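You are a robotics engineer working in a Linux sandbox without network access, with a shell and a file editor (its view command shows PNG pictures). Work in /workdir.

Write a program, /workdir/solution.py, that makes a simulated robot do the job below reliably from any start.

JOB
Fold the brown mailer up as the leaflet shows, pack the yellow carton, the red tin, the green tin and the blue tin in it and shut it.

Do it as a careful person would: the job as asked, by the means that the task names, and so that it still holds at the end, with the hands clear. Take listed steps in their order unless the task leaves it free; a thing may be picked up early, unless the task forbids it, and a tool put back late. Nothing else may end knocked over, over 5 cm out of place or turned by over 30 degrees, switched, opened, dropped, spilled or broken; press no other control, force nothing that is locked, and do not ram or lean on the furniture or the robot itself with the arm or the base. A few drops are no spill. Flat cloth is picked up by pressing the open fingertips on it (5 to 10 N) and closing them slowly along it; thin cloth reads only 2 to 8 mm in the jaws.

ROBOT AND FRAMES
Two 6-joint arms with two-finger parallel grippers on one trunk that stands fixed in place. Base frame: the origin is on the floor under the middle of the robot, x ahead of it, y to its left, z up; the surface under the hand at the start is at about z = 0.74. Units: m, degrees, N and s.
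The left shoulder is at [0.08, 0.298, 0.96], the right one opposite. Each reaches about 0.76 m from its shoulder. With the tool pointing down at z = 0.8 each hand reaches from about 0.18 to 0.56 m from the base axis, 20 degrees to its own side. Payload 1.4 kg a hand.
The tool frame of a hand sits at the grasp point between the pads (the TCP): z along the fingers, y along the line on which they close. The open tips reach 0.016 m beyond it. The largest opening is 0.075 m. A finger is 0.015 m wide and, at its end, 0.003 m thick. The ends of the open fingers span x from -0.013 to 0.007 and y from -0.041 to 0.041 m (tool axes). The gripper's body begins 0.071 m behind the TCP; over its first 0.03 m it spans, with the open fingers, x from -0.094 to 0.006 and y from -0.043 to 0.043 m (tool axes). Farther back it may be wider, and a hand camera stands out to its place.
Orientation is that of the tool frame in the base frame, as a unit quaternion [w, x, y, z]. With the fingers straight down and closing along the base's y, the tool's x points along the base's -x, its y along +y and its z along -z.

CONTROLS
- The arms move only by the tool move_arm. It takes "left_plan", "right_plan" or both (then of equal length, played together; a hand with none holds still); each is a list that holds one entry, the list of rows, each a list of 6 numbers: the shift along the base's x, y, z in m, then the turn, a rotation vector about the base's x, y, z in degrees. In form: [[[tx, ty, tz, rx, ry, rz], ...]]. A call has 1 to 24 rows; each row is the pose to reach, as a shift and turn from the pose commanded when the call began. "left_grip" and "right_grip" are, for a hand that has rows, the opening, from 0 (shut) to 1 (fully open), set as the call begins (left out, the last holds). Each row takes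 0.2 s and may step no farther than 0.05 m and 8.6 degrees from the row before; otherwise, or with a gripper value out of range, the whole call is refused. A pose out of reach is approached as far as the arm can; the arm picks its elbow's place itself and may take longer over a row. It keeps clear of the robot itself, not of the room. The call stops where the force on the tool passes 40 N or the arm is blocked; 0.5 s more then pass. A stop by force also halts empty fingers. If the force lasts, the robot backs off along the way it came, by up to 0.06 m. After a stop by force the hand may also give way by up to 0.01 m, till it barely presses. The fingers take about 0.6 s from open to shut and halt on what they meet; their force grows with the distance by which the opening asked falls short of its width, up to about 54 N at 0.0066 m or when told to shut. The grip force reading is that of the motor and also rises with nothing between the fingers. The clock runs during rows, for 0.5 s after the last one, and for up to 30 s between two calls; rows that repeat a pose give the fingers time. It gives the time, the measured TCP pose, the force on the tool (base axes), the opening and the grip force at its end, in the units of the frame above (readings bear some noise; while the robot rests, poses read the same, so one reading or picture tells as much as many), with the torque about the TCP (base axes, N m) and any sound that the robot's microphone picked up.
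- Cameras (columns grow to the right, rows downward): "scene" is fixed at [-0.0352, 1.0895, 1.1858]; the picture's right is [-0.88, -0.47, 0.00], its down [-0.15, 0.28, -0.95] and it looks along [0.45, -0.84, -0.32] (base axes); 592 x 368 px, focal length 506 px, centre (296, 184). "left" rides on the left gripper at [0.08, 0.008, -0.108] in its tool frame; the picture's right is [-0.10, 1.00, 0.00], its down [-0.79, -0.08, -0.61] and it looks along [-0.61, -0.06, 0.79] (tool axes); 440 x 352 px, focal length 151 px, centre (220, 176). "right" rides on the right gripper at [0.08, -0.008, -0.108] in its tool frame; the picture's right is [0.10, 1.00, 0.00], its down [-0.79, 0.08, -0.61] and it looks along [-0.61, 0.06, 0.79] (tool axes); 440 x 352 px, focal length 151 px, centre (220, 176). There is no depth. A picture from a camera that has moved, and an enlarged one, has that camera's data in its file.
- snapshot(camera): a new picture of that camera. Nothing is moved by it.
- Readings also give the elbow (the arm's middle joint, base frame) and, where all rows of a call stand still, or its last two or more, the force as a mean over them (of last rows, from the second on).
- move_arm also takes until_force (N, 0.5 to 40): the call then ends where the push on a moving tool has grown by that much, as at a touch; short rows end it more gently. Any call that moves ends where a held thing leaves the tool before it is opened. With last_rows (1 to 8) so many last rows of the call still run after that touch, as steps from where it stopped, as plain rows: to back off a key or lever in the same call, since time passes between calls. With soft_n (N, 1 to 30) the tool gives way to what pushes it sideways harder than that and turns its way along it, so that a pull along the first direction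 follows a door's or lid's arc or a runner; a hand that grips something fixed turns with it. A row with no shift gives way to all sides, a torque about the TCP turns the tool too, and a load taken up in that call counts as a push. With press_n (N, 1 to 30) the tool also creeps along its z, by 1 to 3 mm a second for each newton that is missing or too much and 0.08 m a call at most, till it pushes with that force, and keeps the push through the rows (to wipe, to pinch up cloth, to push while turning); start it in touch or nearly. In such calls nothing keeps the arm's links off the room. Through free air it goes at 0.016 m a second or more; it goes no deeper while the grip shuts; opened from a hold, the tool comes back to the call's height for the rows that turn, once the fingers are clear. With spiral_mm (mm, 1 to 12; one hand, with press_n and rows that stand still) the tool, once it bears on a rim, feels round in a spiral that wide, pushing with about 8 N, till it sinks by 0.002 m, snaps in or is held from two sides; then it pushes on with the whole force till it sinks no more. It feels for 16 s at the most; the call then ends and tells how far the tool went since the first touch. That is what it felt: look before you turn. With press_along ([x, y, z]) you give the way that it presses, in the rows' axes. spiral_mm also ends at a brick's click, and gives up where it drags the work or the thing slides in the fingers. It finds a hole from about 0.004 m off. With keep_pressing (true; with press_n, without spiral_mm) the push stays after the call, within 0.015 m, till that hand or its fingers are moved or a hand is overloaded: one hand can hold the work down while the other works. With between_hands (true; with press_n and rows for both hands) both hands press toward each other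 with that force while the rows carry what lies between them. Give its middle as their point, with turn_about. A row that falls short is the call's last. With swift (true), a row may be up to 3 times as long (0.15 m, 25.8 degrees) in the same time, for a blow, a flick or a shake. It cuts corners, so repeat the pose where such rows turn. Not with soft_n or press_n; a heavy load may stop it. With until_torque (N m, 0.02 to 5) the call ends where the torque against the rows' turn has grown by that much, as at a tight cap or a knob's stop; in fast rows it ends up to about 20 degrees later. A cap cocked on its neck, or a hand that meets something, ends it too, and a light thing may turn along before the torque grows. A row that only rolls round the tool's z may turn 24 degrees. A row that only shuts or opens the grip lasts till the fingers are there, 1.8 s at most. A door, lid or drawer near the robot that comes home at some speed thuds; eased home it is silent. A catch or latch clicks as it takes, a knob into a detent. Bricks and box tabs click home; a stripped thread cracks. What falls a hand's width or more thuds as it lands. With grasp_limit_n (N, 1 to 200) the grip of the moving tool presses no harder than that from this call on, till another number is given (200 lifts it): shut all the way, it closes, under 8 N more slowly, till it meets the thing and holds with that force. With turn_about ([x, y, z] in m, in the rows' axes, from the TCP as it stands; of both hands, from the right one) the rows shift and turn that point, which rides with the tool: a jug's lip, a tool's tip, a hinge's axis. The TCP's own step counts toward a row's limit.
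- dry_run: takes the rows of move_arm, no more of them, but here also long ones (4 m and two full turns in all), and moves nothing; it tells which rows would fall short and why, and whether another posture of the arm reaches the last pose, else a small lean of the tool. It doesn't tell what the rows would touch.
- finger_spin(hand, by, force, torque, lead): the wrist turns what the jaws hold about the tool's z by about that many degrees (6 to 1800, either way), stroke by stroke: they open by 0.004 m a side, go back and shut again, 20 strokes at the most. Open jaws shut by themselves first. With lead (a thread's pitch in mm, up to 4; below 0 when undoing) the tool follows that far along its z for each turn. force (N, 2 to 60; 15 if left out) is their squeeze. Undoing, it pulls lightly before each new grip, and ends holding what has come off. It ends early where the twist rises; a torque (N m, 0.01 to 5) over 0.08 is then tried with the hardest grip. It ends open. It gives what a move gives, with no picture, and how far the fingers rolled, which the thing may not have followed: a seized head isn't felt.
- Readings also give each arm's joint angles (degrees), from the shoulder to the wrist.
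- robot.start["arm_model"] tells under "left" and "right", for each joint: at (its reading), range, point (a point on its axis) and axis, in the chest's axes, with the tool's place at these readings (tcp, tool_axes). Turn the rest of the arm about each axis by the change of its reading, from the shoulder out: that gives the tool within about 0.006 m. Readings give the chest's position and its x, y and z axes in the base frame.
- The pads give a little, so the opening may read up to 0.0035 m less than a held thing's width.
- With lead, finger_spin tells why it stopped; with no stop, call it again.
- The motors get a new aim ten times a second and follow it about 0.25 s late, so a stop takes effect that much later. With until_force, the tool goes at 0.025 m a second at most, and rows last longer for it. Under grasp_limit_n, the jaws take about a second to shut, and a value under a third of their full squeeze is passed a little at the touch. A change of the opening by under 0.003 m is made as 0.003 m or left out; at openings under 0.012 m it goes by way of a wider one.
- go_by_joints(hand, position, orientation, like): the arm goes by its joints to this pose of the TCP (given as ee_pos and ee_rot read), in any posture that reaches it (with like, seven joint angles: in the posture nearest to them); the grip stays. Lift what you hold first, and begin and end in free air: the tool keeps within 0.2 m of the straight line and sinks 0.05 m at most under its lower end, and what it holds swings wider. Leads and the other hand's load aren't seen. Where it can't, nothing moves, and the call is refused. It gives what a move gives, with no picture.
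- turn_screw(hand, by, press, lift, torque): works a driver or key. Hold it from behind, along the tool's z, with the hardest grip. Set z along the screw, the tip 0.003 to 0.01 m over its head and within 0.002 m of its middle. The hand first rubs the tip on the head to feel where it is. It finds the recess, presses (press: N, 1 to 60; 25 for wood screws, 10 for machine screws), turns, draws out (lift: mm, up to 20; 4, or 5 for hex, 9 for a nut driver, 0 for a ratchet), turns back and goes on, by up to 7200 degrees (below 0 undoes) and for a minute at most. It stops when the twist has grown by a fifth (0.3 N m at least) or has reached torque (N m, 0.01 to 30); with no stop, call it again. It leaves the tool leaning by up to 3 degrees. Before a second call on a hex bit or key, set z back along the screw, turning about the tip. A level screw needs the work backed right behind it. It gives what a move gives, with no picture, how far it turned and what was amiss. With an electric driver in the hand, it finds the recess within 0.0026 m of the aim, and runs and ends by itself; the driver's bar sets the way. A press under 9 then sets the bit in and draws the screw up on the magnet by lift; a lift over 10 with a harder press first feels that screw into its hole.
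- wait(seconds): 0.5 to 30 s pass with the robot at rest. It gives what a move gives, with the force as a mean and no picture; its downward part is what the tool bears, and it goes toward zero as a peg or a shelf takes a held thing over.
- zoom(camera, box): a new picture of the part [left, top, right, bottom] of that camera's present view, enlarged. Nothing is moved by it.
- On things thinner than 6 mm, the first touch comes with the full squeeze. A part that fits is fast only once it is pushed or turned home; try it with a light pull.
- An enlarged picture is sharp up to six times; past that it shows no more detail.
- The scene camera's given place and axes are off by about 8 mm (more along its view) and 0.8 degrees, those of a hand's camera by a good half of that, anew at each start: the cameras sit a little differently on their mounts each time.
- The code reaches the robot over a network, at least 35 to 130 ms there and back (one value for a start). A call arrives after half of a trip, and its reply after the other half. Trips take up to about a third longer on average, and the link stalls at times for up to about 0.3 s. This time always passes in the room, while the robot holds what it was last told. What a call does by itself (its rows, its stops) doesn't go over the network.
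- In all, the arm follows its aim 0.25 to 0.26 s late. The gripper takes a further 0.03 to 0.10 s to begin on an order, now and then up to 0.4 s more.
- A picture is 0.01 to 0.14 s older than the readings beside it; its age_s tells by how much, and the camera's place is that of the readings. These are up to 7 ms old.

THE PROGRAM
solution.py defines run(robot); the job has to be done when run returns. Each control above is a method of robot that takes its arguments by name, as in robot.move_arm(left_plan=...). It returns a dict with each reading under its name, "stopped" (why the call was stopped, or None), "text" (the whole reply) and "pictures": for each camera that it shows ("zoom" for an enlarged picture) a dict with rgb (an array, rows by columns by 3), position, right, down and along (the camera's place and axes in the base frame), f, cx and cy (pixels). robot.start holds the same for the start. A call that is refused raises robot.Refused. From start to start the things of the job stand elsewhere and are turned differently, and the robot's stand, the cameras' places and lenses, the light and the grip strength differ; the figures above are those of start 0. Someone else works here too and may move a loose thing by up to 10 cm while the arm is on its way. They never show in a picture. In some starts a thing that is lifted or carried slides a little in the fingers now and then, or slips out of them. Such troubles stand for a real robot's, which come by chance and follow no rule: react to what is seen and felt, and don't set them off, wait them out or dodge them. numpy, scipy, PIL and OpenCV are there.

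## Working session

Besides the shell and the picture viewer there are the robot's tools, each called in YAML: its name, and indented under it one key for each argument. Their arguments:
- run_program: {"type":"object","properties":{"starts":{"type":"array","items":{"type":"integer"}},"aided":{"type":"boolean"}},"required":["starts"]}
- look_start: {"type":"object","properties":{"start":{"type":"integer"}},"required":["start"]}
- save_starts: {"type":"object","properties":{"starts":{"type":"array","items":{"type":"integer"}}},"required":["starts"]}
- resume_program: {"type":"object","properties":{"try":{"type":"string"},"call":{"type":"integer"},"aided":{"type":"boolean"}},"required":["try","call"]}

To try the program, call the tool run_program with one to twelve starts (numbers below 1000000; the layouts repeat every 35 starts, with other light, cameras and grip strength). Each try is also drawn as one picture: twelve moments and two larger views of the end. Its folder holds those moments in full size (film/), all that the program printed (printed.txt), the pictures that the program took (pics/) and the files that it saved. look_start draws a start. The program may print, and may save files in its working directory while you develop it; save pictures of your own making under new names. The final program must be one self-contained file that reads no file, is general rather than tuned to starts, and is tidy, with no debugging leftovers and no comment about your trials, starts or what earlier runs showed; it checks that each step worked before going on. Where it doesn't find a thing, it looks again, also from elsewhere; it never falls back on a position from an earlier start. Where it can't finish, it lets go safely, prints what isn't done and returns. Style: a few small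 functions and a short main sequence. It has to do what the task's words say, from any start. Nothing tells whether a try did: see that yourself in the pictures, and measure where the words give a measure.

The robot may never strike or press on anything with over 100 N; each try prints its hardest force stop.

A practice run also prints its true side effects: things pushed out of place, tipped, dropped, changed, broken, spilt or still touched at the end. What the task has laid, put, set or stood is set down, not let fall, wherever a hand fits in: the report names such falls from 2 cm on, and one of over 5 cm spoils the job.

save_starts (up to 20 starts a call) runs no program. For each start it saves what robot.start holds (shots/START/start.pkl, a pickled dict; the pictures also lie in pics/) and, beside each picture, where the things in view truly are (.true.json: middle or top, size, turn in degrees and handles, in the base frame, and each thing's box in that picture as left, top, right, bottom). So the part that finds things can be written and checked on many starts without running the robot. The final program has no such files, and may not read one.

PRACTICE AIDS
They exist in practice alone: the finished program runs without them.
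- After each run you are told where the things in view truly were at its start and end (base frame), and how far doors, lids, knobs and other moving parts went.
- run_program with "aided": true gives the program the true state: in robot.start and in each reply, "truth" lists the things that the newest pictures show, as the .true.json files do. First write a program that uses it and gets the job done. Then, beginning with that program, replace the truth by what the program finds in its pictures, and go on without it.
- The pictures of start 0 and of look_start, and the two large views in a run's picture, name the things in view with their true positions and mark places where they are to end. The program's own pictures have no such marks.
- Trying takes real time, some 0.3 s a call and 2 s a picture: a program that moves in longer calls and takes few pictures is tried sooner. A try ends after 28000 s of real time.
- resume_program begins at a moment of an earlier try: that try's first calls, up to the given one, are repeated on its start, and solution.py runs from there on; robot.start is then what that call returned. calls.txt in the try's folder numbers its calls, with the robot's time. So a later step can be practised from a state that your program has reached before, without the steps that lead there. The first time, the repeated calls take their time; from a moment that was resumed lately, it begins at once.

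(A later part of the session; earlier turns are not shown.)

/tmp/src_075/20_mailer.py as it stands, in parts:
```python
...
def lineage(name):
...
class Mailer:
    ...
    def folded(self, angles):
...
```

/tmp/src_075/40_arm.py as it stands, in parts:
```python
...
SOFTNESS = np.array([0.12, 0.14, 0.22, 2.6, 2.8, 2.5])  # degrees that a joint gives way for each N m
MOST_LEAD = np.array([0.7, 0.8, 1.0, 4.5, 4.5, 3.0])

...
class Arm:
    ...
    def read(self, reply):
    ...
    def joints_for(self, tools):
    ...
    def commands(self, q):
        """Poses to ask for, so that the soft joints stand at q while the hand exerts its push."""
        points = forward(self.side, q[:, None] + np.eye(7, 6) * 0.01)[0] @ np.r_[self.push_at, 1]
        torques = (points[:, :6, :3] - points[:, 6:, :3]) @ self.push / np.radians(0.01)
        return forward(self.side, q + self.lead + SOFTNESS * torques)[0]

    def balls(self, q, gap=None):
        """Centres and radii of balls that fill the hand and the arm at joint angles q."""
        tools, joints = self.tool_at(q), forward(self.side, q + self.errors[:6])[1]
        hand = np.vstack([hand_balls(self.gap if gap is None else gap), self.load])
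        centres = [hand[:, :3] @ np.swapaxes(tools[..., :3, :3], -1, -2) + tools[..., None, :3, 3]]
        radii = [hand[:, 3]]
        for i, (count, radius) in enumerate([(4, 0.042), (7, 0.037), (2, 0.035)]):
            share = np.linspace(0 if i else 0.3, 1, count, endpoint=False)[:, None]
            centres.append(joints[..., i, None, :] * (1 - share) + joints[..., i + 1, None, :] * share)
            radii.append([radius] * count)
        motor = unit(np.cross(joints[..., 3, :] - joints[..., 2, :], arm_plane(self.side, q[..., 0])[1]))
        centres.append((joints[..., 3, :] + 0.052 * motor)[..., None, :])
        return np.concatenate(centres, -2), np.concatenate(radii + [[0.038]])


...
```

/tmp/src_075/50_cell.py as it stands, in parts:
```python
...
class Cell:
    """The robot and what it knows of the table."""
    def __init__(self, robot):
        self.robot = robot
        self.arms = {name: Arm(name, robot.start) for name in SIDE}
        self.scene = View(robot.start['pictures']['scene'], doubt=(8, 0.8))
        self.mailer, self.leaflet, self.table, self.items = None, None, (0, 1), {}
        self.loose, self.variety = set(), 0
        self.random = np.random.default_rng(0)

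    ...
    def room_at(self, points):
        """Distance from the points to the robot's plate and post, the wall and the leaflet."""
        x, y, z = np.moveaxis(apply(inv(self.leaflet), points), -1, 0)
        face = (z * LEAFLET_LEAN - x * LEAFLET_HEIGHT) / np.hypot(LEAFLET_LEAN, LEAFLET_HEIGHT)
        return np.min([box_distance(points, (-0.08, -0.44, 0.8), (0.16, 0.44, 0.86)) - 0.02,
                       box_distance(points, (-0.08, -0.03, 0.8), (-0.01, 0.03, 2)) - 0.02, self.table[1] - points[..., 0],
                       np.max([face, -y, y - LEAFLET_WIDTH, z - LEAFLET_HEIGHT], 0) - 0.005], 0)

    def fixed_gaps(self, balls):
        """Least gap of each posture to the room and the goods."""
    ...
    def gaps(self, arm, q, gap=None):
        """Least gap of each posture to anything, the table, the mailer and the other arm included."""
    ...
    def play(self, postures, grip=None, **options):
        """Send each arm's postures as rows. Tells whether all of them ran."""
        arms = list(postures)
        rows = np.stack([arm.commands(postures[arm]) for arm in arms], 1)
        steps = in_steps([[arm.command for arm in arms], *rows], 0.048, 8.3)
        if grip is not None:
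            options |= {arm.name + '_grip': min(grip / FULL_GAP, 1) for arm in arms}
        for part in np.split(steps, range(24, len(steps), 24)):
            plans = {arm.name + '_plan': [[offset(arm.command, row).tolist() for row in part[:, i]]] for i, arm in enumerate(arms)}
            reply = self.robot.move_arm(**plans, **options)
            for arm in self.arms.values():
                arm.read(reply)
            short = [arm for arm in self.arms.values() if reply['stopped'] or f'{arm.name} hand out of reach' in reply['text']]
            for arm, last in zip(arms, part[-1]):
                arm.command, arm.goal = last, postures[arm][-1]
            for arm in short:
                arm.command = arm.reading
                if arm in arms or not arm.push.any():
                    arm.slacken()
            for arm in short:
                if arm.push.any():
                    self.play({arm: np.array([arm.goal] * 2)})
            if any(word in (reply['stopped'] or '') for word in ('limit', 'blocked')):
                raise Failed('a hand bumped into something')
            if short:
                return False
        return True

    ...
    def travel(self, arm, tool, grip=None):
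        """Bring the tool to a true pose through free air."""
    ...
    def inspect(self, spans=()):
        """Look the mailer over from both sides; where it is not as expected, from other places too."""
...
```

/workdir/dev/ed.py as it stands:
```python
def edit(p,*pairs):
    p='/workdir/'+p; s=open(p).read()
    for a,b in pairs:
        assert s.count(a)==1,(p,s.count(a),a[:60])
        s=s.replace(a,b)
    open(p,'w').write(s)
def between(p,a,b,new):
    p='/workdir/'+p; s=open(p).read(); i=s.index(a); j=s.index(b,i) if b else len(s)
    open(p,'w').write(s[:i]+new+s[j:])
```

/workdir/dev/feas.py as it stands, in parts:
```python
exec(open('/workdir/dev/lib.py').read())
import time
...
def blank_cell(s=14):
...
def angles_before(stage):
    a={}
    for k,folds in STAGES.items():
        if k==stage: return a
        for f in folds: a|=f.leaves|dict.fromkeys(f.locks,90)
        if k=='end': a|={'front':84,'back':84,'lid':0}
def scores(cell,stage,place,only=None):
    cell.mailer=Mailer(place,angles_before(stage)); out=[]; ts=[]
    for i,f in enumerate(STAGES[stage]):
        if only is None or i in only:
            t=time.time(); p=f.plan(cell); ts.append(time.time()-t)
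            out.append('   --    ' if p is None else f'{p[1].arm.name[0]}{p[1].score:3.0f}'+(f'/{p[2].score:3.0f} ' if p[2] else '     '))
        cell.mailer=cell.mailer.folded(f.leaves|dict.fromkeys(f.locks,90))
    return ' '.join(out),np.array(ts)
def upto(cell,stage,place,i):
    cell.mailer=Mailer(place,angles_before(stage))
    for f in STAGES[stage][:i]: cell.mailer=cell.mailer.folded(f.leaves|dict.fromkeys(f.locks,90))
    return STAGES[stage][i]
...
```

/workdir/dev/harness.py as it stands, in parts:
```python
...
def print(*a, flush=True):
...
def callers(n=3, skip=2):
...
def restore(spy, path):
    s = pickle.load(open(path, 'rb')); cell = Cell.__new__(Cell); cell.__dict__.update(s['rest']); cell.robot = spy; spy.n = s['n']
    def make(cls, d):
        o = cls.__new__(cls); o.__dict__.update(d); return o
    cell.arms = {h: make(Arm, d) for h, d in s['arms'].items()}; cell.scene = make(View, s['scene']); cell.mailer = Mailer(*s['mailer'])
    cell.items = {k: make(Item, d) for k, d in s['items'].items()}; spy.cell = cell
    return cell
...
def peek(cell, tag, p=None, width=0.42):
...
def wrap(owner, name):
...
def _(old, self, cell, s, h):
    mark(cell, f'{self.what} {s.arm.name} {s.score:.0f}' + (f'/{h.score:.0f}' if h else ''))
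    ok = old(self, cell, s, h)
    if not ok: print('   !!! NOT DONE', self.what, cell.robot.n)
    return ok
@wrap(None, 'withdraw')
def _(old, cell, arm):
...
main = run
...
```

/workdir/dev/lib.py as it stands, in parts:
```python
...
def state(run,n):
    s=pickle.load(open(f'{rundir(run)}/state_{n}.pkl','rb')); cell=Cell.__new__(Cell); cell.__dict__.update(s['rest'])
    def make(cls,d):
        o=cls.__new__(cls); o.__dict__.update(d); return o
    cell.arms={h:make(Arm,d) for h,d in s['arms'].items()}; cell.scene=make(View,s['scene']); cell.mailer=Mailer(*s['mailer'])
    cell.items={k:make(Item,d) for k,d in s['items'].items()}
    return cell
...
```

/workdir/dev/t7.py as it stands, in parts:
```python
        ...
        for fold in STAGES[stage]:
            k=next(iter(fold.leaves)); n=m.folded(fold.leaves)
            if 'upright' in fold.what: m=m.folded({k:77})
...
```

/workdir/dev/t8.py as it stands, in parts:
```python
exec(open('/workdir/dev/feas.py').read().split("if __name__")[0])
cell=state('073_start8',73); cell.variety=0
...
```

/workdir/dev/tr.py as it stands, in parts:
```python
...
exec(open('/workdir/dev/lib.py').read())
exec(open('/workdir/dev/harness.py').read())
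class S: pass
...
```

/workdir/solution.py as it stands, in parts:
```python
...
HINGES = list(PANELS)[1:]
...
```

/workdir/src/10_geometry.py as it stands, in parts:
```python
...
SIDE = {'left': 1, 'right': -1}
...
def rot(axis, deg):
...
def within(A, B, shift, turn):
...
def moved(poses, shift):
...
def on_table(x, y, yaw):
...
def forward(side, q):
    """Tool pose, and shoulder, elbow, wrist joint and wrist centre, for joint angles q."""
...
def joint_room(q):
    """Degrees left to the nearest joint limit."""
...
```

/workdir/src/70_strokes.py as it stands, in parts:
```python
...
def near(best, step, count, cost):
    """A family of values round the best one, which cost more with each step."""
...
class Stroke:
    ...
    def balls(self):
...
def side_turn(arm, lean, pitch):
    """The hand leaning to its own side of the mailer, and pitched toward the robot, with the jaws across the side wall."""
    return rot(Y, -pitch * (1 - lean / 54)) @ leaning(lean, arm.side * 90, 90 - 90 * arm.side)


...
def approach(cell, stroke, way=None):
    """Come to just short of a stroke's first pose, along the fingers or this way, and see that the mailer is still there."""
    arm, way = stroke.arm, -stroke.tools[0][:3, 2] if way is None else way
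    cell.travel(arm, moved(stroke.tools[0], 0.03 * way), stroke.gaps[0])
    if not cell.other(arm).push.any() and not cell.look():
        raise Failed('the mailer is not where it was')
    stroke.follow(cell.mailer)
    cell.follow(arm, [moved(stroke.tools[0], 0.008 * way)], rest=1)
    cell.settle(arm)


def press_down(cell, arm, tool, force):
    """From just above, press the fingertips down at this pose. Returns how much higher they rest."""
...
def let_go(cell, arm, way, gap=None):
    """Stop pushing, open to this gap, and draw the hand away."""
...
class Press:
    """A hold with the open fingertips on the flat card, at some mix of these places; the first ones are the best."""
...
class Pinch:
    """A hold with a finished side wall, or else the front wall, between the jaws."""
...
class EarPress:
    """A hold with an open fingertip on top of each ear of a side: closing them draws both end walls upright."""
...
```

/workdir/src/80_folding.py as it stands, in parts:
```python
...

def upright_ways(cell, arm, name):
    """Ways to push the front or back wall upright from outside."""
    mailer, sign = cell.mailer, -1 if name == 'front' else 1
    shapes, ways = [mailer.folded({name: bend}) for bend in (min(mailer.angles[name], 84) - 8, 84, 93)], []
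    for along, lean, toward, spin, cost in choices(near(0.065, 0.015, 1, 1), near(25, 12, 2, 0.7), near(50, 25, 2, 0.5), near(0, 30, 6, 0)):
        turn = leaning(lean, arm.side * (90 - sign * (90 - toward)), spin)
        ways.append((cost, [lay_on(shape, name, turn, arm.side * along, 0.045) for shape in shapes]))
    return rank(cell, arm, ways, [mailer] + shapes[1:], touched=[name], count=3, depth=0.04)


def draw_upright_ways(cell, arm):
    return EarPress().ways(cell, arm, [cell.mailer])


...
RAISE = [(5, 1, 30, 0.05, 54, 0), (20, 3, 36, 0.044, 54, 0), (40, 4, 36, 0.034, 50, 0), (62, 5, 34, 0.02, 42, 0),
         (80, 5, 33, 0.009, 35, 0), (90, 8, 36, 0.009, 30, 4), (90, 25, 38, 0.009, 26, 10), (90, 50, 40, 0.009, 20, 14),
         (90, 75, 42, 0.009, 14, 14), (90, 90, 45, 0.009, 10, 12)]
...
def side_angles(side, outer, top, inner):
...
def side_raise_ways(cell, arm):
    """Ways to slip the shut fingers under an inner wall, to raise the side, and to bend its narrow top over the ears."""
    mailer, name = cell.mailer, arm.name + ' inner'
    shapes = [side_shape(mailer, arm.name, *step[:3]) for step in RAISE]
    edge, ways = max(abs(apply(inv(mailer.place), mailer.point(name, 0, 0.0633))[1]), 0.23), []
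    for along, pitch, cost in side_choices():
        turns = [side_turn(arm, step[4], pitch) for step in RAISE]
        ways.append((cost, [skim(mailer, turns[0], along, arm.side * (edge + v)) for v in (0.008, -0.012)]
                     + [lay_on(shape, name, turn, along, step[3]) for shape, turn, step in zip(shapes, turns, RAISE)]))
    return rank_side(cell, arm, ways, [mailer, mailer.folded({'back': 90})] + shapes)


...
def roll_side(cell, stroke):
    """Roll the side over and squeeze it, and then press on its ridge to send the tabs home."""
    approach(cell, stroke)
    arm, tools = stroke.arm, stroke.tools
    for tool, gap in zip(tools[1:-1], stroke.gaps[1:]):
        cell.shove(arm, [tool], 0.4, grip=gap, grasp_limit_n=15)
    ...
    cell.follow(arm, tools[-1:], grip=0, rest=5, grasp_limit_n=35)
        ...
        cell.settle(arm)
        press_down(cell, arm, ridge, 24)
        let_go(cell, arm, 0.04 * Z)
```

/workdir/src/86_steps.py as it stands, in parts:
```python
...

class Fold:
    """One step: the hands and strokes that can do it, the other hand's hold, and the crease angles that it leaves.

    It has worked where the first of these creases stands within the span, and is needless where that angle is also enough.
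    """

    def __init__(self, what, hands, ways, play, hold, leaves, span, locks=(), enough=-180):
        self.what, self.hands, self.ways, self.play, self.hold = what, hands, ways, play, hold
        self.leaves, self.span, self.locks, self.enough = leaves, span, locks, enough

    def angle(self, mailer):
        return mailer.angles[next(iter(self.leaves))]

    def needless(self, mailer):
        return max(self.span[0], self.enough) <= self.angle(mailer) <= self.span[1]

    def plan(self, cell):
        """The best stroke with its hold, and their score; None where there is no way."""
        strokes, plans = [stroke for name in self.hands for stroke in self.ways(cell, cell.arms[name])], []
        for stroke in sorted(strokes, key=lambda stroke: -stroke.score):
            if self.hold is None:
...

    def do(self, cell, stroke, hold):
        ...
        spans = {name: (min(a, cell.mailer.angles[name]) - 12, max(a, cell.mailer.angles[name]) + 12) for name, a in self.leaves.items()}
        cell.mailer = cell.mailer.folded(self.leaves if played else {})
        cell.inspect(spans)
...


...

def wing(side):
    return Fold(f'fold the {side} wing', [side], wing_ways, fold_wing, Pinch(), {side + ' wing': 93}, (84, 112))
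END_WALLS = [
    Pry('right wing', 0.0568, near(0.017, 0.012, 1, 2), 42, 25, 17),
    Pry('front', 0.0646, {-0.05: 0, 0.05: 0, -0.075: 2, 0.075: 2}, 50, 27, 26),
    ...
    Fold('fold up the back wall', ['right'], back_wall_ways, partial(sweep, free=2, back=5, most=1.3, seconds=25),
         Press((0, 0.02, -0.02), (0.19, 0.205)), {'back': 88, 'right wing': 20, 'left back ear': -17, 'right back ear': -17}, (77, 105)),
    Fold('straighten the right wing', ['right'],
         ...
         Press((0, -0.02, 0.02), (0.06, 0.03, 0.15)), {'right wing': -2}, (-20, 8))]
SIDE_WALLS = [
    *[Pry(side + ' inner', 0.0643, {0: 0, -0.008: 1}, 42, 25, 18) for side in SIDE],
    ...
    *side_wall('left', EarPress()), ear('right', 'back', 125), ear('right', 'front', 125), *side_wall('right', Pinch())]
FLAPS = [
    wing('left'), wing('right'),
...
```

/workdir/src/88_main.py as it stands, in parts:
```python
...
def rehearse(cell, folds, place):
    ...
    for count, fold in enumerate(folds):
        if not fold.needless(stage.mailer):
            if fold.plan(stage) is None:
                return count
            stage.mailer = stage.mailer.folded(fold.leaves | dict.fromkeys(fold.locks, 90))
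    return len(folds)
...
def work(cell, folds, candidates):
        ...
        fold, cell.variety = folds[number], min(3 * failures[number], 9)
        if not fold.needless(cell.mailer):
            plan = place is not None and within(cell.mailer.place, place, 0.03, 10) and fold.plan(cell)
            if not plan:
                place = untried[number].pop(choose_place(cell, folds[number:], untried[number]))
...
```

```bash
cd /workdir && cat > /tmp/e.py <<'E'
exec(open('dev/ed.py').read())
edit('src/40_arm.py', ('''        return forward(self.side, q + self.lead + SOFTNESS * torques)[0]
''', '''        q = q + self.lead + SOFTNESS * torques
        return forward(self.side, q + np.maximum(LEAST_ELBOW - q[:, 2:3], 0) * [0, -0.49, 1, -0.51, 0, 0])[0]
'''), ("MOST_LEAD = ", "LEAST_ELBOW = 34  # a straighter arm strays from its way\nMOST_LEAD = "),
 ("share = np.linspace(0 if i else 0.3, 1,", "share = np.linspace(0 if i else 0.45, 1,"))
edit('src/50_cell.py', ('''        """Distance from the points to the robot's plate and post, the wall and the leaflet."""''',
 '''        """Distance from the points to the robot's plate, post and shoulders, the wall and the leaflet."""'''),
 ('''                       np.max([face, -y,''', '''                       np.linalg.norm(np.abs(points) - [0.075, 0.3, 0.96], axis=-1) - 0.05,
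                       np.max([face, -y,'''),
 ("        self.loose, self.variety = set(), 0\n", "        self.loose, self.latched, self.clicks, self.variety = set(), set(), 0, 0\n"),
 ('''            for arm in self.arms.values():
                arm.read(reply)
''', '''            self.clicks += str(reply.get('heard')).count('click')
            for arm in self.arms.values():
                arm.read(reply)
'''))
edit('src/70_strokes.py', ('''    return rot(Y, -pitch * (1 - lean / 54)) @ leaning''', '''    return rot(Y, -pitch) @ leaning'''),
 ('''    cell.travel(arm, moved(stroke.tools[0], 0.03 * way), stroke.gaps[0])
''', '''    stops = moved(stroke.tools[0], np.array([[0.012], [0.02], [0.03]]) * way)
    joints = arm.joints_for(stops)
    free = (joint_room(joints) > 0) & (cell.fixed_gaps(arm.balls(joints)) > 0)
    cell.travel(arm, stops[free[1:].sum()], stroke.gaps[0])
'''))
between('src/80_folding.py', 'def upright_ways', 'def draw_upright_ways', '')
edit('src/80_folding.py', ("turns = [side_turn(arm, step[4], pitch) for step in RAISE]", "turns = [side_turn(arm, step[4], pitch * (1 - step[4] / 54)) for step in RAISE]"),
 ("def draw_upright_ways(", "def upright_ways("),
 ('''        press_down(cell, arm, ridge, 24)
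        let_go(cell, arm, 0.04 * Z)
''', '''        press_down(cell, arm, ridge, 24)
        let_go(cell, arm, 0.04 * Z)
'''))
between('src/86_steps.py', 'class Fold', '    def plan(', '''class Fold:
    """One step: the hands and strokes that can do it, the other hand's hold, and the crease angles that it leaves.

    It has worked where the first of these creases stands within the span. A step that serves another is due whenever that one is.
    """

    def __init__(self, what, hands, ways, play, hold, leaves, span, serves=None):
        self.what, self.hands, self.ways, self.play, self.hold = what, hands, ways, play, hold
        self.leaves, self.span, self.serves = leaves, span, serves

    def angle(self, mailer):
        return mailer.angles[next(iter(self.leaves))]

    def stands(self, cell):
        return self.span[0] <= self.angle(cell.mailer) <= self.span[1]

    def due(self, cell):
        return self.serves.due(cell) if self.serves else not self.stands(cell)

''')
between('src/86_steps.py', "        cell.mailer = cell.mailer.folded(self.leaves if played", 'def wing(', '''        spans |= {name: cell.mailer.angles[name] + np.array([-12, 40]) for name in cell.loose - set(spans) if 'wing' in name}
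        cell.mailer = cell.mailer.folded(self.leaves if played else {})
        cell.inspect(spans)
        return played and self.stands(cell)


class Pry(Fold):
    """A step that only has to get a panel's edge off the table, by whichever crease."""

    def __init__(self, name, width, alongs, roll, force, rest):
        super().__init__('pry up the ' + name, SIDE, partial(pry_ways, name=name, width=width, alongs=alongs, best=roll),
                         partial(pry_up, force=force), None, {name: rest}, (10, 360))

    def angle(self, mailer):
        return sum(mailer.angles[name] for name in lineage(*self.leaves))


class Raise(Fold):
    """A step that has to leave a side half up, and its upper part bent over."""

    def __init__(self, side):
        super().__init__(f'raise the {side} side', [side], side_raise_ways, raise_side,
                         Press((0, -0.02, 0.02), SIDE[side] * np.array([-0.03, -0.06, 0])), side_angles(side, 50, 50, 24), (35, 100))

    def angle(self, mailer):
        outer, top, inner = (mailer.angles[name] for name in self.leaves)
        return min(outer, top + inner - 10)


class Latch(Fold):
    """A step that rolls a side over till its tabs are heard to click, which fixes its ears and the end walls too."""

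    def __init__(self, side, hold):
        leaves = dict.fromkeys([side + part for part in (' outer', ' top', ' inner', ' front ear', ' back ear')] + ['front', 'back'], 90)
        super().__init__(f'roll over the {side} side', [side], side_roll_ways, roll_side, hold, leaves, (80, 100))

    def due(self, cell):
        return self not in cell.latched

    def do(self, cell, stroke, hold):
        if not super().do(cell, stroke, hold) or cell.clicks < 2:
            return False
        cell.mailer, cell.loose, cell.latched, cell.clicks = cell.mailer.folded(self.leaves), cell.loose - set(self.leaves), cell.latched | {self}, 0
        return True


def ear(side, end, far=155, serves=None):
    """An ear has to stand square: farther out it would jam the side wall as that comes up."""
    return Fold(f'turn in the {side} {end} ear', [side], partial(ear_ways, end=end, far=far), partial(sweep, free=2, back=4, lag=0.01),
                Press((0, -0.02, 0.02), SIDE[side] * np.array([0, -0.03, -0.06])), {f'{side} {end} ear': 90, end: 84}, (62, 120), serves)


''')
between('src/86_steps.py', "SIDE_WALLS = [", 'FLAPS = [', '''RAISING = {side: Raise(side) for side in SIDE}
SIDE_WALLS = [
    *[Pry(side + ' inner', 0.0643, {0: 0, -0.008: 1}, 42, 24, 18) for side in SIDE],
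    *[ear(side, end) for side in SIDE for end in ('back', 'front')],
    Fold('draw the end walls upright', ['right'], upright_ways, draw_upright, None, {'front': 88, 'back': 88}, (80, 105), RAISING['left']),
    RAISING['left'], Latch('left', EarPress()),
    *[ear('right', end, 148, RAISING['right']) for end in ('back', 'front')],
    RAISING['right'], Latch('right', Pinch())]
''')
edit('src/86_steps.py', ("near(0.017, 0.012, 1, 2), 42, 25, 17)", "near(0.017, 0.012, 1, 2), 42, 23, 17)"),
   ("{'back': 88, 'right wing': 20, 'left back ear'", "{'back': 88, 'right wing': 20, 'left wing': 0, 'left back ear'"))
edit('src/88_main.py', ('''        if not fold.needless(stage.mailer):''', '''        if fold.due(stage):'''),
  ("fold.leaves | dict.fromkeys(fold.locks, 90))", "fold.leaves)"),
  ('''        if not fold.needless(cell.mailer):
            plan = place is not None and within(cell.mailer.place, place, 0.03, 10) and fold.plan(cell)
''', '''        if fold.due(cell):
            stay = place is not None and within(cell.mailer.place, place, 0.03, 10) and failures[number] not in (4, 6)
            plan = stay and fold.plan(cell)
'''))
edit('dev/feas.py', ("a|=f.leaves|dict.fromkeys(f.locks,90)", "a|=f.leaves"), ("        cell.mailer=cell.mailer.folded(f.leaves|dict.fromkeys(f.locks,90))\n    return ' '", "        cell.mailer=cell.mailer.folded(f.leaves)\n    return ' '"),
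   ("[:i]: cell.mailer=cell.mailer.folded(f.leaves|dict.fromkeys(f.locks,90))", "[:i]: cell.mailer=cell.mailer.folded(f.leaves)"))
edit('dev/harness.py', ("""    ok = old(self, cell, s, h)
    if not ok: print('   !!! NOT DONE', self.what, cell.robot.n)
    return ok
""", """    ok = old(self, cell, s, h)
    if not ok or isinstance(self, Latch) and cell.clicks < 2: print('   !!! NOT DONE', self.what, cell.robot.n)
    return ok
"""), ("cell = Cell.__new__(Cell); cell.__dict__.update(s['rest']);", "cell = Cell.__new__(Cell); cell.latched, cell.clicks = set(), 0; cell.__dict__.update(s['rest']);"))
edit('dev/lib.py', ("cell=Cell.__new__(Cell); cell.__dict__", "cell=Cell.__new__(Cell); cell.latched,cell.clicks=set(),0; cell.__dict__"))
edit('src/86_steps.py', ("return self not in cell.latched", "return self.what not in cell.latched"), ("cell.latched | {self}, 0", "cell.latched | {self.what}, 0"))
E
python3 /tmp/e.py; sed -n '/def do/,/return played/p' src/86_steps.py; cat > /tmp/f.py <<'E'
exec(open('/workdir/dev/feas.py').read().split("if __name__")[0])
cell=blank_cell()
for st,ps in (('side',[(0.39,-0.07,1),(0.375,-0.07,1),(0.39,-0.15,1),(0.405,-0.07,1)]),('end',[(0.39,-0.1,-42),(0.37,-0.1,-42),(0.39,-0.06,-42),(0.39,-0.14,-42),(0.39,-0.18,-50),(0.37,-0.1,-50)]),('flaps',[(0.39,-0.07,1),(0.36,-0.07,0)]),('lid',[(0.36,-0.03,-40),(0.36,-0.07,-40),(0.38,-0.03,-30)])):
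  for p in ps:
    s,t=scores(cell,st,on_table(*p)); print(p,s,t.sum().round())
E
python3 /tmp/f.py
```

```text
    def do(self, cell, stroke, hold):
        """Play the stroke, clear the hands away, and look at what came of it. Tells whether it has worked."""
        busy, played = (hold or stroke).arm, False
        cell.park(cell.other(busy))
        try:
            if hold:
                self.hold.take(cell, hold)
                busy = stroke.arm
            self.play(cell, stroke)
            played = True
        except Failed:
            withdraw(cell, busy)
        if hold and busy is stroke.arm:
            self.hold.leave(cell, hold.arm)
        spans = {name: (min(a, cell.mailer.angles[name]) - 12, max(a, cell.mailer.angles[name]) + 12) for name, a in self.leaves.items()}
        spans |= {name: cell.mailer.angles[name] + np.array([-12, 40]) for name in cell.loose - set(spans) if 'wing' in name}
        cell.mailer = cell.mailer.folded(self.leaves if played else {})
        cell.inspect(spans)
        return played and self.stands(cell)
    def do(self, cell, stroke, hold):
        if not super().do(cell, stroke, hold) or cell.clicks < 2:
            return False
        cell.mailer, cell.loose, cell.latched, cell.clicks = cell.mailer.folded(self.leaves), cell.loose - set(self.leaves), cell.latched | {self.what}, 0
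        return True


def ear(side, end, far=155, serves=None):
    """An ear has to stand square: farther out it would jam the side wall as that comes up."""
    return Fold(f'turn in the {side} {end} ear', [side], partial(ear_ways, end=end, far=far), partial(sweep, free=2, back=4, lag=0.01),
                Press((0, -0.02, 0.02), SIDE[side] * np.array([0, -0.03, -0.06])), {f'{side} {end} ear': 90, end: 84}, (62, 120), serves)


def wing(side):
    return Fold(f'fold the {side} wing', [side], wing_ways, fold_wing, Pinch(), {side + ' wing': 93}, (84, 112))


END_WALLS = [
    Pry('right wing', 0.0568, near(0.017, 0.012, 1, 2), 42, 23, 17),
    Pry('front', 0.0646, {-0.05: 0, 0.05: 0, -0.075: 2, 0.075: 2}, 50, 27, 26),
    Fold('fold up the front wall', SIDE, front_wall_ways, partial(sweep, free=2, back=5, most=1.3, way=Z, seconds=25),
         Press((0.04, 0.055), (0, -0.04, 0.04)), {'front': 87, 'left front ear': -20, 'right front ear': -20}, (77, 105)),
    Fold('lift the lid', ['right'], lid_lift_ways, partial(sweep, free=3, back=2, way=Z),
         Press((0, -0.015), (0.03, 0.06, 0)), {'back': 50, 'lid': 4, 'right wing': 25}, (36, 105)),
    Fold('fold up the back wall', ['right'], back_wall_ways, partial(sweep, free=2, back=5, most=1.3, seconds=25),
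         Press((0, 0.02, -0.02), (0.19, 0.205)), {'back': 88, 'right wing': 20, 'left wing': 0, 'left back ear': -17, 'right back ear': -17}, (77, 105)),
    Fold('straighten the right wing', ['right'],
         partial(flap_ways, name='right wing', points={(0.205, 0.127): 0}, far={'right wing': -24}, rest={'right wing': -2}), turn_flap,
         Press((0, -0.02, 0.02), (0.06, 0.03, 0.15)), {'right wing': -2}, (-20, 8))]
RAISING = {side: Raise(side) for side in SIDE}
SIDE_WALLS = [
    *[Pry(side + ' inner', 0.0643, {0: 0, -0.008: 1}, 42, 24, 18) for side in SIDE],
    *[ear(side, end) for side in SIDE for end in ('back', 'front')],
    Fold('draw the end walls upright', ['right'], upright_ways, draw_upright, None, {'front': 88, 'back': 88}, (80, 105), RAISING['left']),
    RAISING['left'], Latch('left', EarPress()),
    *[ear('right', end, 148, RAISING['right']) for end in ('back', 'front')],
    RAISING['right'], Latch('right', Pinch())]
FLAPS = [
    wing('left'), wing('right'),
    Fold('fold the tuck', SIDE, partial(flap_ways, name='tuck', points={(0.278, 0.06): 0, (0.278, 0.04): 1, (0.278, 0.02): 2},
                                        far={'tuck': 105, 'lid': -40}, rest={'tuck': 62, 'lid': 8}), turn_flap,
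         Pinch(), {'tuck': 62, 'lid': -3}, (48, 95))]
LID = [Fold('shut the lid', SIDE, shut_ways, shut_lid, None, {'lid': 90, 'tuck': 90}, (84, 100))]
(0.39, -0.07, 1) l  6      r  6      l  5/  7  l  9/  4  r  7/  6  r  9/  5  r 12      l  3/  1  l -1/  3  r  9/  5  r  9/  8  r  3/  2  r -1/  2  21.0
(0.375, -0.07, 1) l  6      r  6      l  9/  7  l  9/  4  r  7/  5  r  9/  5  r 11      l  3/  1  l -1/  3  r  9/  5  r  9/  8  r  3/  1  r -1/  2  21.0
(0.39, -0.15, 1) r  6      r  6      l  5/  7  l  9/  4  r  5/  7  r  9/  5  r 12      l  3/  1  l -1/  3  r  9/  4  r  8/  7  r  0/  1  r -2/  2  19.0
(0.405, -0.07, 1) l  6      r  6      l  5/  7  l  9/  4  r  5/  7  r  9/  5  r 12      l  3/  1  l -1/  4  r  9/  5  r  9/  8  r  4/  2  r -1/  2  19.0
(0.39, -0.1, -42) r  4      r 11      l  6/  9  r 12/  7  r 12/  5  r 12/  5  2.0
(0.37, -0.1, -42) r  6      r 10      l  4/ 10  r 12/  7  r 12/  8  r 12/  5  2.0
(0.39, -0.06, -42) r  2      r 11      l  6/  9  r 12/  7  r 12/  7  r 12/  5  3.0
(0.39, -0.14, -42) r  6      r 11      l  6/ 10  r 12/  7  r 12/  5  r 12/  4  2.0
(0.39, -0.18, -50) r  6      r 11      l  9/ 10  r 12/  7  r 12/  4  r 12/  4  2.0
(0.37, -0.1, -50) r  5      r 11      l  6/  9  r 11/  7  r 12/  5     --     2.0
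(0.39, -0.07, 1) l  9/  5  r 12/  5  l 10/  2  1.0
(0.36, -0.07, 0) l  9/  5  r 12/  5  l 10/  2  1.0
(0.36, -0.03, -40) r 10      0.0
(0.36, -0.07, -40) r  7      0.0
(0.38, -0.03, -30) r  7      0.0
```

```bash
cd /workdir && cat > /tmp/e.py <<'E'
exec(open('dev/ed.py').read())
edit('src/50_cell.py', ("self.loose, self.latched,", "self.loose, self.locked,"))
edit('src/86_steps.py', ('''        spans = {name: (min(a, cell.mailer.angles[name]) - 12, max(a, cell.mailer.angles[name]) + 12) for name, a in self.leaves.items()}
        spans |= {name: cell.mailer.angles[name] + np.array([-12, 40]) for name in cell.loose - set(spans) if 'wing' in name}
        cell.mailer = cell.mailer.folded(self.leaves if played else {})
''', '''        was, leaves = cell.mailer.angles, {name: a for name, a in self.leaves.items() if name not in cell.locked}
        spans = {name: (was[name] - 12, was[name] + 40) for name in HINGES if name in cell.loose and 'wing' in name}
        spans |= {name: (min(a, was[name]) - 12, max(a, was[name]) + 12) for name, a in leaves.items()}
        cell.mailer = cell.mailer.folded(leaves if played else {})
'''), ("return self.what not in cell.latched", "return not cell.locked.issuperset(self.leaves)"),
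 ('''        cell.mailer, cell.loose, cell.latched, cell.clicks = cell.mailer.folded(self.leaves), cell.loose - set(self.leaves), cell.latched | {self.what}, 0
''', '''        cell.mailer, cell.clicks = cell.mailer.folded(self.leaves), 0
        cell.locked |= set(self.leaves)
        cell.loose -= cell.locked
'''))
edit('dev/harness.py', ("cell.latched, cell.clicks", "cell.locked, cell.clicks"))
edit('dev/lib.py', ("cell.latched,cell.clicks", "cell.locked,cell.clicks"))
E
python3 /tmp/e.py; cat > dev/full.py <<'E'
def experiment(spy):
    main(spy)
E
cat > dev/peeky.py <<'E'
@wrap(Cell, 'shove')
def _(old, self, *a, **k):
    old(self, *a, **k); who = callers(1, 3)
    if who in ('raise_side', 'roll_side', 'shut_lid'): peek(self, 'peek ' + who)
@wrap(EarPress, 'take')
def _(old, self, cell, hold):
    old(self, cell, hold); peek(cell, f'peek earpress gap {hold.arm.gap * 1000:.0f}')
def experiment(spy):
    main(spy)
E
dev/mk.sh peeky; python3 - <<'E'
import re
s=open('/workdir/solution.py').read()
print(s.count('callers('))
E
sed -n '/^def callers/,/return/p' dev/harness.py
```

```text
7
def callers(n=3, skip=2):
    f = sys._getframe(skip); names = []
    while f and len(names) < n:
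        if f.f_code.co_name not in ('follow', 'follow_both', 'play', 'call') and not f.f_code.co_name.startswith(('<', '_')): names.append(f.f_code.co_name)
        f = f.f_back
    return '<'.join(names)
```

run_program:
  starts: [0,1,2,3,5,7,8,11,12,13,15,16]
  aided: true

```text
start 0: the program ran to its end; ended at 10 s after 4 calls; force stops 0; side effects: none; picture: runs/076_start0/film.png
truly, at the start (base frame, m): brown mailer middle [0.394, 0.09, 0.741], turned -101.0 degrees; yellow carton middle [0.201, -0.098, 0.751], turned 2.0 degrees; brown mailer inside top [0.398, 0.089, 0.743], turned -101.0 degrees; red tin middle [0.266, 0.393, 0.75], turned 20.0 degrees; green tin middle [0.445, 0.396, 0.75], turned -23.0 degrees; blue tin middle [0.204, -0.244, 0.75], turned 75.0 degrees; brown mailer right front ear middle [0.277, -0.018, 0.741], turned to -0.0 degrees (shut 90.0, open 0.0); brown mailer left wall top middle [0.427, 0.259, 0.741], turned to 0.0 degrees (shut 90.0, open 0.0); brown mailer left inner wall middle [0.434, 0.293, 0.741], turned to 0.0 degrees (shut 90.0, open 0.0); brown mailer left outer wall middle [0.42, 0.224, 0.741], turned to 0.0 degrees (shut 90.0, open 0.0); brown mailer left front ear middle [0.325, 0.234, 0.741], turned to -0.0 degrees (shut 90.0, open 0.0); brown mailer right outer wall middle [0.369, -0.044, 0.741], turned to 0.0 degrees (shut 90.0, open 0.0); brown mailer right wall top middle [0.362, -0.079, 0.741], turned to 0.0 degrees (shut 90.0, open 0.0); brown mailer right inner wall middle [0.355, -0.113, 0.741], turned to 0.0 degrees (shut 90.0, open 0.0); brown mailer front wall middle [0.3, 0.108, 0.741], turned to 0.0 degrees (shut 90.0, open 0.0); brown mailer left back ear middle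 [0.512, 0.198, 0.741], turned to 0.0 degrees (shut 90.0, open 0.0)
truly, at the end (base frame, m): brown mailer middle [0.394, 0.09, 0.741], turned -101.0 degrees; yellow carton middle [0.201, -0.098, 0.751], turned 2.0 degrees; brown mailer inside top [0.398, 0.089, 0.743], turned -101.0 degrees; red tin middle [0.266, 0.393, 0.75], turned 20.0 degrees; green tin middle [0.445, 0.396, 0.75], turned -23.0 degrees; blue tin middle [0.204, -0.244, 0.75], turned 75.0 degrees; brown mailer left front ear middle [0.325, 0.234, 0.741], turned to -0.0 degrees (shut 90.0, open 0.0); brown mailer left inner wall middle [0.434, 0.293, 0.741], turned to 0.0 degrees (shut 90.0, open 0.0); brown mailer left wall top middle [0.427, 0.259, 0.741], turned to 0.0 degrees (shut 90.0, open 0.0); brown mailer left outer wall middle [0.42, 0.224, 0.741], turned to 0.0 degrees (shut 90.0, open 0.0); brown mailer front wall middle [0.3, 0.108, 0.741], turned to 0.0 degrees (shut 90.0, open 0.0); brown mailer left back ear middle [0.512, 0.198, 0.741], turned to 0.0 degrees (shut 90.0, open 0.0); brown mailer right inner wall middle [0.355, -0.113, 0.741], turned to 0.0 degrees (shut 90.0, open 0.0); brown mailer back wall middle [0.489, 0.072, 0.741], turned to -0.0 degrees (shut 90.0, open 0.0); brown mailer right wall top middle [0.362, -0.079, 0.741], turned to 0.0 degrees (shut 90.0, open 0.0); brown mailer right front ear middle [0.277, -0.018, 0.741], turned to -0.0 degrees (shut 90.0, open 0.0)
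truly, parts that move: brown mailer right front ear turns from 90 (shut) to 0 (open) degrees: -0 at the start, -0 to -0 on the way, -0 at the end; brown mailer left wall top turns from 90 (shut) to 0 (open) degrees: 0 at the start, 0 to 0 on the way, 0 at the end; brown mailer left inner wall turns from 90 (shut) to 0 (open) degrees: 0 at the start, 0 to 0 on the way, 0 at the end; brown mailer left outer wall turns from 90 (shut) to 0 (open) degrees: 0 at the start, 0 to 0 on the way, 0 at the end; brown mailer left front ear turns from 90 (shut) to 0 (open) degrees: -0 at the start, -0 to -0 on the way, -0 at the end; brown mailer right outer wall turns from 90 (shut) to 0 (open) degrees: 0 at the start, 0 to 0 on the way, 0 at the end; brown mailer right wall top turns from 90 (shut) to 0 (open) degrees: 0 at the start, 0 to 0 on the way, 0 at the end; brown mailer right inner wall turns from 90 (shut) to 0 (open) degrees: 0 at the start, 0 to 0 on the way, 0 at the end
Traceback (most recent call last):
  File "solution.py", line 2283, in _
    old(cell); mark(cell, f'calibrated leaflet {xyyaw(cell.leaflet)} table {np.array(cell.table) * 1000}')
    ~~~^^^^^^
  File "solution.py", line 1051, in calibrate
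    learnt = learn_arms(cell)
  File "solution.py", line 2208, in _new
    def _new(*a, **k): return f(old, *a, **k)
                              ~^^^^^^^^^^^^^^
  File "solution.py", line 2280, in _
    ok = old(cell); print('   learnt', ok, cell.robot.n, xyyaw(cell.mailer.place), *[f'\n     {a.errors} {(a.eye - a.mount)[:3, 3] * 1000}' for a in cell.arms.values()]); return ok
  File "solution.py", line 1020, in learn_arms
    for count, q in enumerate(calibration_postures(cell, arm, 9) + calibration_postures(cell, arm, 9)):
                              ~~~~~~~~~~~~~~~~~~~~^^^^^^^^^^^^^^
  File "solution.py", line 940, in calibration_postures
    chosen = [joints[np.linalg.norm(joints - arm.q, axis=1).argmin()]]
                     ~~~~~~~~~~~~~~~~~~~~~~~~~~~~~~~~~~~~~~~~~~~~~^^
ValueError: attempt to get argmin of an empty sequence
end 4 real 4 cpu 1

start 1: the program ran to its end; ended at 8 s after 3 calls; force stops 0; side effects: none; picture: runs/076_start1/film.png
truly, at the start (base frame, m): brown mailer middle [0.426, 0.153, 0.741], turned -103.0 degrees; yellow carton middle [0.611, -0.138, 0.751], turned -60.0 degrees; brown mailer inside top [0.43, 0.152, 0.743], turned -103.0 degrees; red tin middle [0.585, 0.323, 0.75], turned -95.0 degrees; green tin middle [0.581, 0.423, 0.75], turned -136.0 degrees; blue tin middle [0.497, -0.311, 0.75], turned -94.0 degrees; brown mailer front wall middle [0.332, 0.176, 0.741], turned to 0.0 degrees (shut 90.0, open 0.0); brown mailer right front ear middle [0.303, 0.05, 0.741], turned to -0.0 degrees (shut 90.0, open 0.0); brown mailer left front ear middle [0.363, 0.3, 0.741], turned to -0.0 degrees (shut 90.0, open 0.0); brown mailer right outer wall middle [0.394, 0.021, 0.741], turned to 0.0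 degrees (shut 90.0, open 0.0); brown mailer left outer wall middle [0.457, 0.286, 0.741], turned to 0.0 degrees (shut 90.0, open 0.0); brown mailer right wall top middle [0.386, -0.014, 0.741], turned to 0.0 degrees (shut 90.0, open 0.0); brown mailer left wall top middle [0.465, 0.32, 0.741], turned to 0.0 degrees (shut 90.0, open 0.0); brown mailer back wall middle [0.52, 0.131, 0.741], turned to -0.0 degrees (shut 90.0, open 0.0); brown mailer right inner wall middle [0.378, -0.048, 0.741], turned to 0.0 degrees (shut 90.0, open 0.0); brown mailer left inner wall middle [0.474, 0.355, 0.741], turned to 0.0 degrees (shut 90.0, open 0.0)
truly, at the end (base frame, m): brown mailer middle [0.426, 0.153, 0.741], turned -103.0 degrees; yellow carton middle [0.611, -0.138, 0.751], turned -60.0 degrees; brown mailer inside top [0.43, 0.152, 0.743], turned -103.0 degrees; red tin middle [0.585, 0.323, 0.75], turned -95.0 degrees; green tin middle [0.581, 0.423, 0.75], turned -136.0 degrees; blue tin middle [0.497, -0.311, 0.75], turned -94.0 degrees; brown mailer left front ear middle [0.363, 0.3, 0.741], turned to -0.0 degrees (shut 90.0, open 0.0); brown mailer front wall middle [0.332, 0.176, 0.741], turned to 0.0 degrees (shut 90.0, open 0.0); brown mailer left outer wall middle [0.457, 0.286, 0.741], turned to 0.0 degrees (shut 90.0, open 0.0); brown mailer left wall top middle [0.465, 0.32, 0.741], turned to 0.0 degrees (shut 90.0, open 0.0); brown mailer left inner wall middle [0.474, 0.355, 0.741], turned to 0.0 degrees (shut 90.0, open 0.0); brown mailer right front ear middle [0.303, 0.05, 0.741], turned to -0.0 degrees (shut 90.0, open 0.0); brown mailer left back ear middle [0.548, 0.256, 0.741], turned to 0.0 degrees (shut 90.0, open 0.0); brown mailer back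 wall middle [0.52, 0.131, 0.741], turned to -0.0 degrees (shut 90.0, open 0.0); brown mailer right outer wall middle [0.394, 0.021, 0.741], turned to 0.0 degrees (shut 90.0, open 0.0); brown mailer right wall top middle [0.386, -0.014, 0.741], turned to 0.0 degrees (shut 90.0, open 0.0)
truly, parts that move: brown mailer front wall turns from 90 (shut) to 0 (open) degrees: 0 at the start, 0 to 0 on the way, 0 at the end; brown mailer right front ear turns from 90 (shut) to 0 (open) degrees: -0 at the start, -0 to -0 on the way, -0 at the end; brown mailer left front ear turns from 90 (shut) to 0 (open) degrees: -0 at the start, -0 to -0 on the way, -0 at the end; brown mailer right outer wall turns from 90 (shut) to 0 (open) degrees: 0 at the start, 0 to 0 on the way, 0 at the end; brown mailer left outer wall turns from 90 (shut) to 0 (open) degrees: 0 at the start, 0 to 0 on the way, 0 at the end; brown mailer right wall top turns from 90 (shut) to 0 (open) degrees: 0 at the start, 0 to 0 on the way, 0 at the end; brown mailer left wall top turns from 90 (shut) to 0 (open) degrees: 0 at the start, 0 to 0 on the way, 0 at the end; brown mailer back wall turns from 90 (shut) to 0 (open) degrees: -0 at the start, -0 to -0 on the way, -0 at the end
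Traceback (most recent call last):
  File "solution.py", line 2283, in _
    old(cell); mark(cell, f'calibrated leaflet {xyyaw(cell.leaflet)} table {np.array(cell.table) * 1000}')
    ~~~^^^^^^
  File "solution.py", line 1051, in calibrate
    learnt = learn_arms(cell)
  File "solution.py", line 2208, in _new
    def _new(*a, **k): return f(old, *a, **k)
                              ~^^^^^^^^^^^^^^
  File "solution.py", line 2280, in _
    ok = old(cell); print('   learnt', ok, cell.robot.n, xyyaw(cell.mailer.place), *[f'\n     {a.errors} {(a.eye - a.mount)[:3, 3] * 1000}' for a in cell.arms.values()]); return ok
  File "solution.py", line 1020, in learn_arms
    for count, q in enumerate(calibration_postures(cell, arm, 9) + calibration_postures(cell, arm, 9)):
                              ~~~~~~~~~~~~~~~~~~~~^^^^^^^^^^^^^^
  File "solution.py", line 940, in calibration_postures
    chosen = [joints[np.linalg.norm(joints - arm.q, axis=1).argmin()]]
                     ~~~~~~~~~~~~~~~~~~~~~~~~~~~~~~~~~~~~~~~~~~~~~^^
ValueError: attempt to get argmin of an empty sequence
end 3 real 4 cpu 1

start 2: the program ran to its end; ended at 9 s after 3 calls; force stops 0; side effects: none; picture: runs/076_start2/film.png
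truly, at the start (base frame, m): brown mailer middle [0.309, -0.028, 0.741], turned -98.0 degrees; yellow carton middle [0.377, -0.406, 0.751], turned -22.0 degrees; brown mailer inside top [0.313, -0.029, 0.743], turned -98.0 degrees; red tin middle [0.398, 0.273, 0.75], turned -35.0 degrees; green tin middle [0.448, 0.178, 0.75], turned -97.0 degrees; blue tin middle [0.259, -0.339, 0.75], turned -143.0 degrees; brown mailer left outer wall middle [0.328, 0.106, 0.741], turned to 0.0 degrees (shut 90.0, open 0.0); brown mailer left wall top middle [0.334, 0.142, 0.741], turned to 0.0 degrees (shut 90.0, open 0.0); brown mailer left inner wall middle [0.339, 0.177, 0.741], turned to 0.0 degrees (shut 90.0, open 0.0); brown mailer left front ear middle [0.233, 0.113, 0.741], turned to -0.0 degrees (shut 90.0, open 0.0); brown mailer left back ear middle [0.422, 0.086, 0.741], turned to 0.0 degrees (shut 90.0, open 0.0); brown mailer right wall top middle [0.284, -0.198, 0.741], turned to 0.0 degrees (shut 90.0, open 0.0); brown mailer right inner wall middle [0.279, -0.233, 0.741], turned to 0.0 degrees (shut 90.0, open 0.0); brown mailer right outer wall middle [0.289, -0.163, 0.741], turned to 0.0 degrees (shut 90.0, open 0.0); brown mailer right back ear middle [0.385, -0.169, 0.741], turned to 0.0 degrees (shut 90.0, open 0.0); brown mailer front wall middle [0.214, -0.014, 0.741], turned to 0.0 degrees (shut 90.0, open 0.0)
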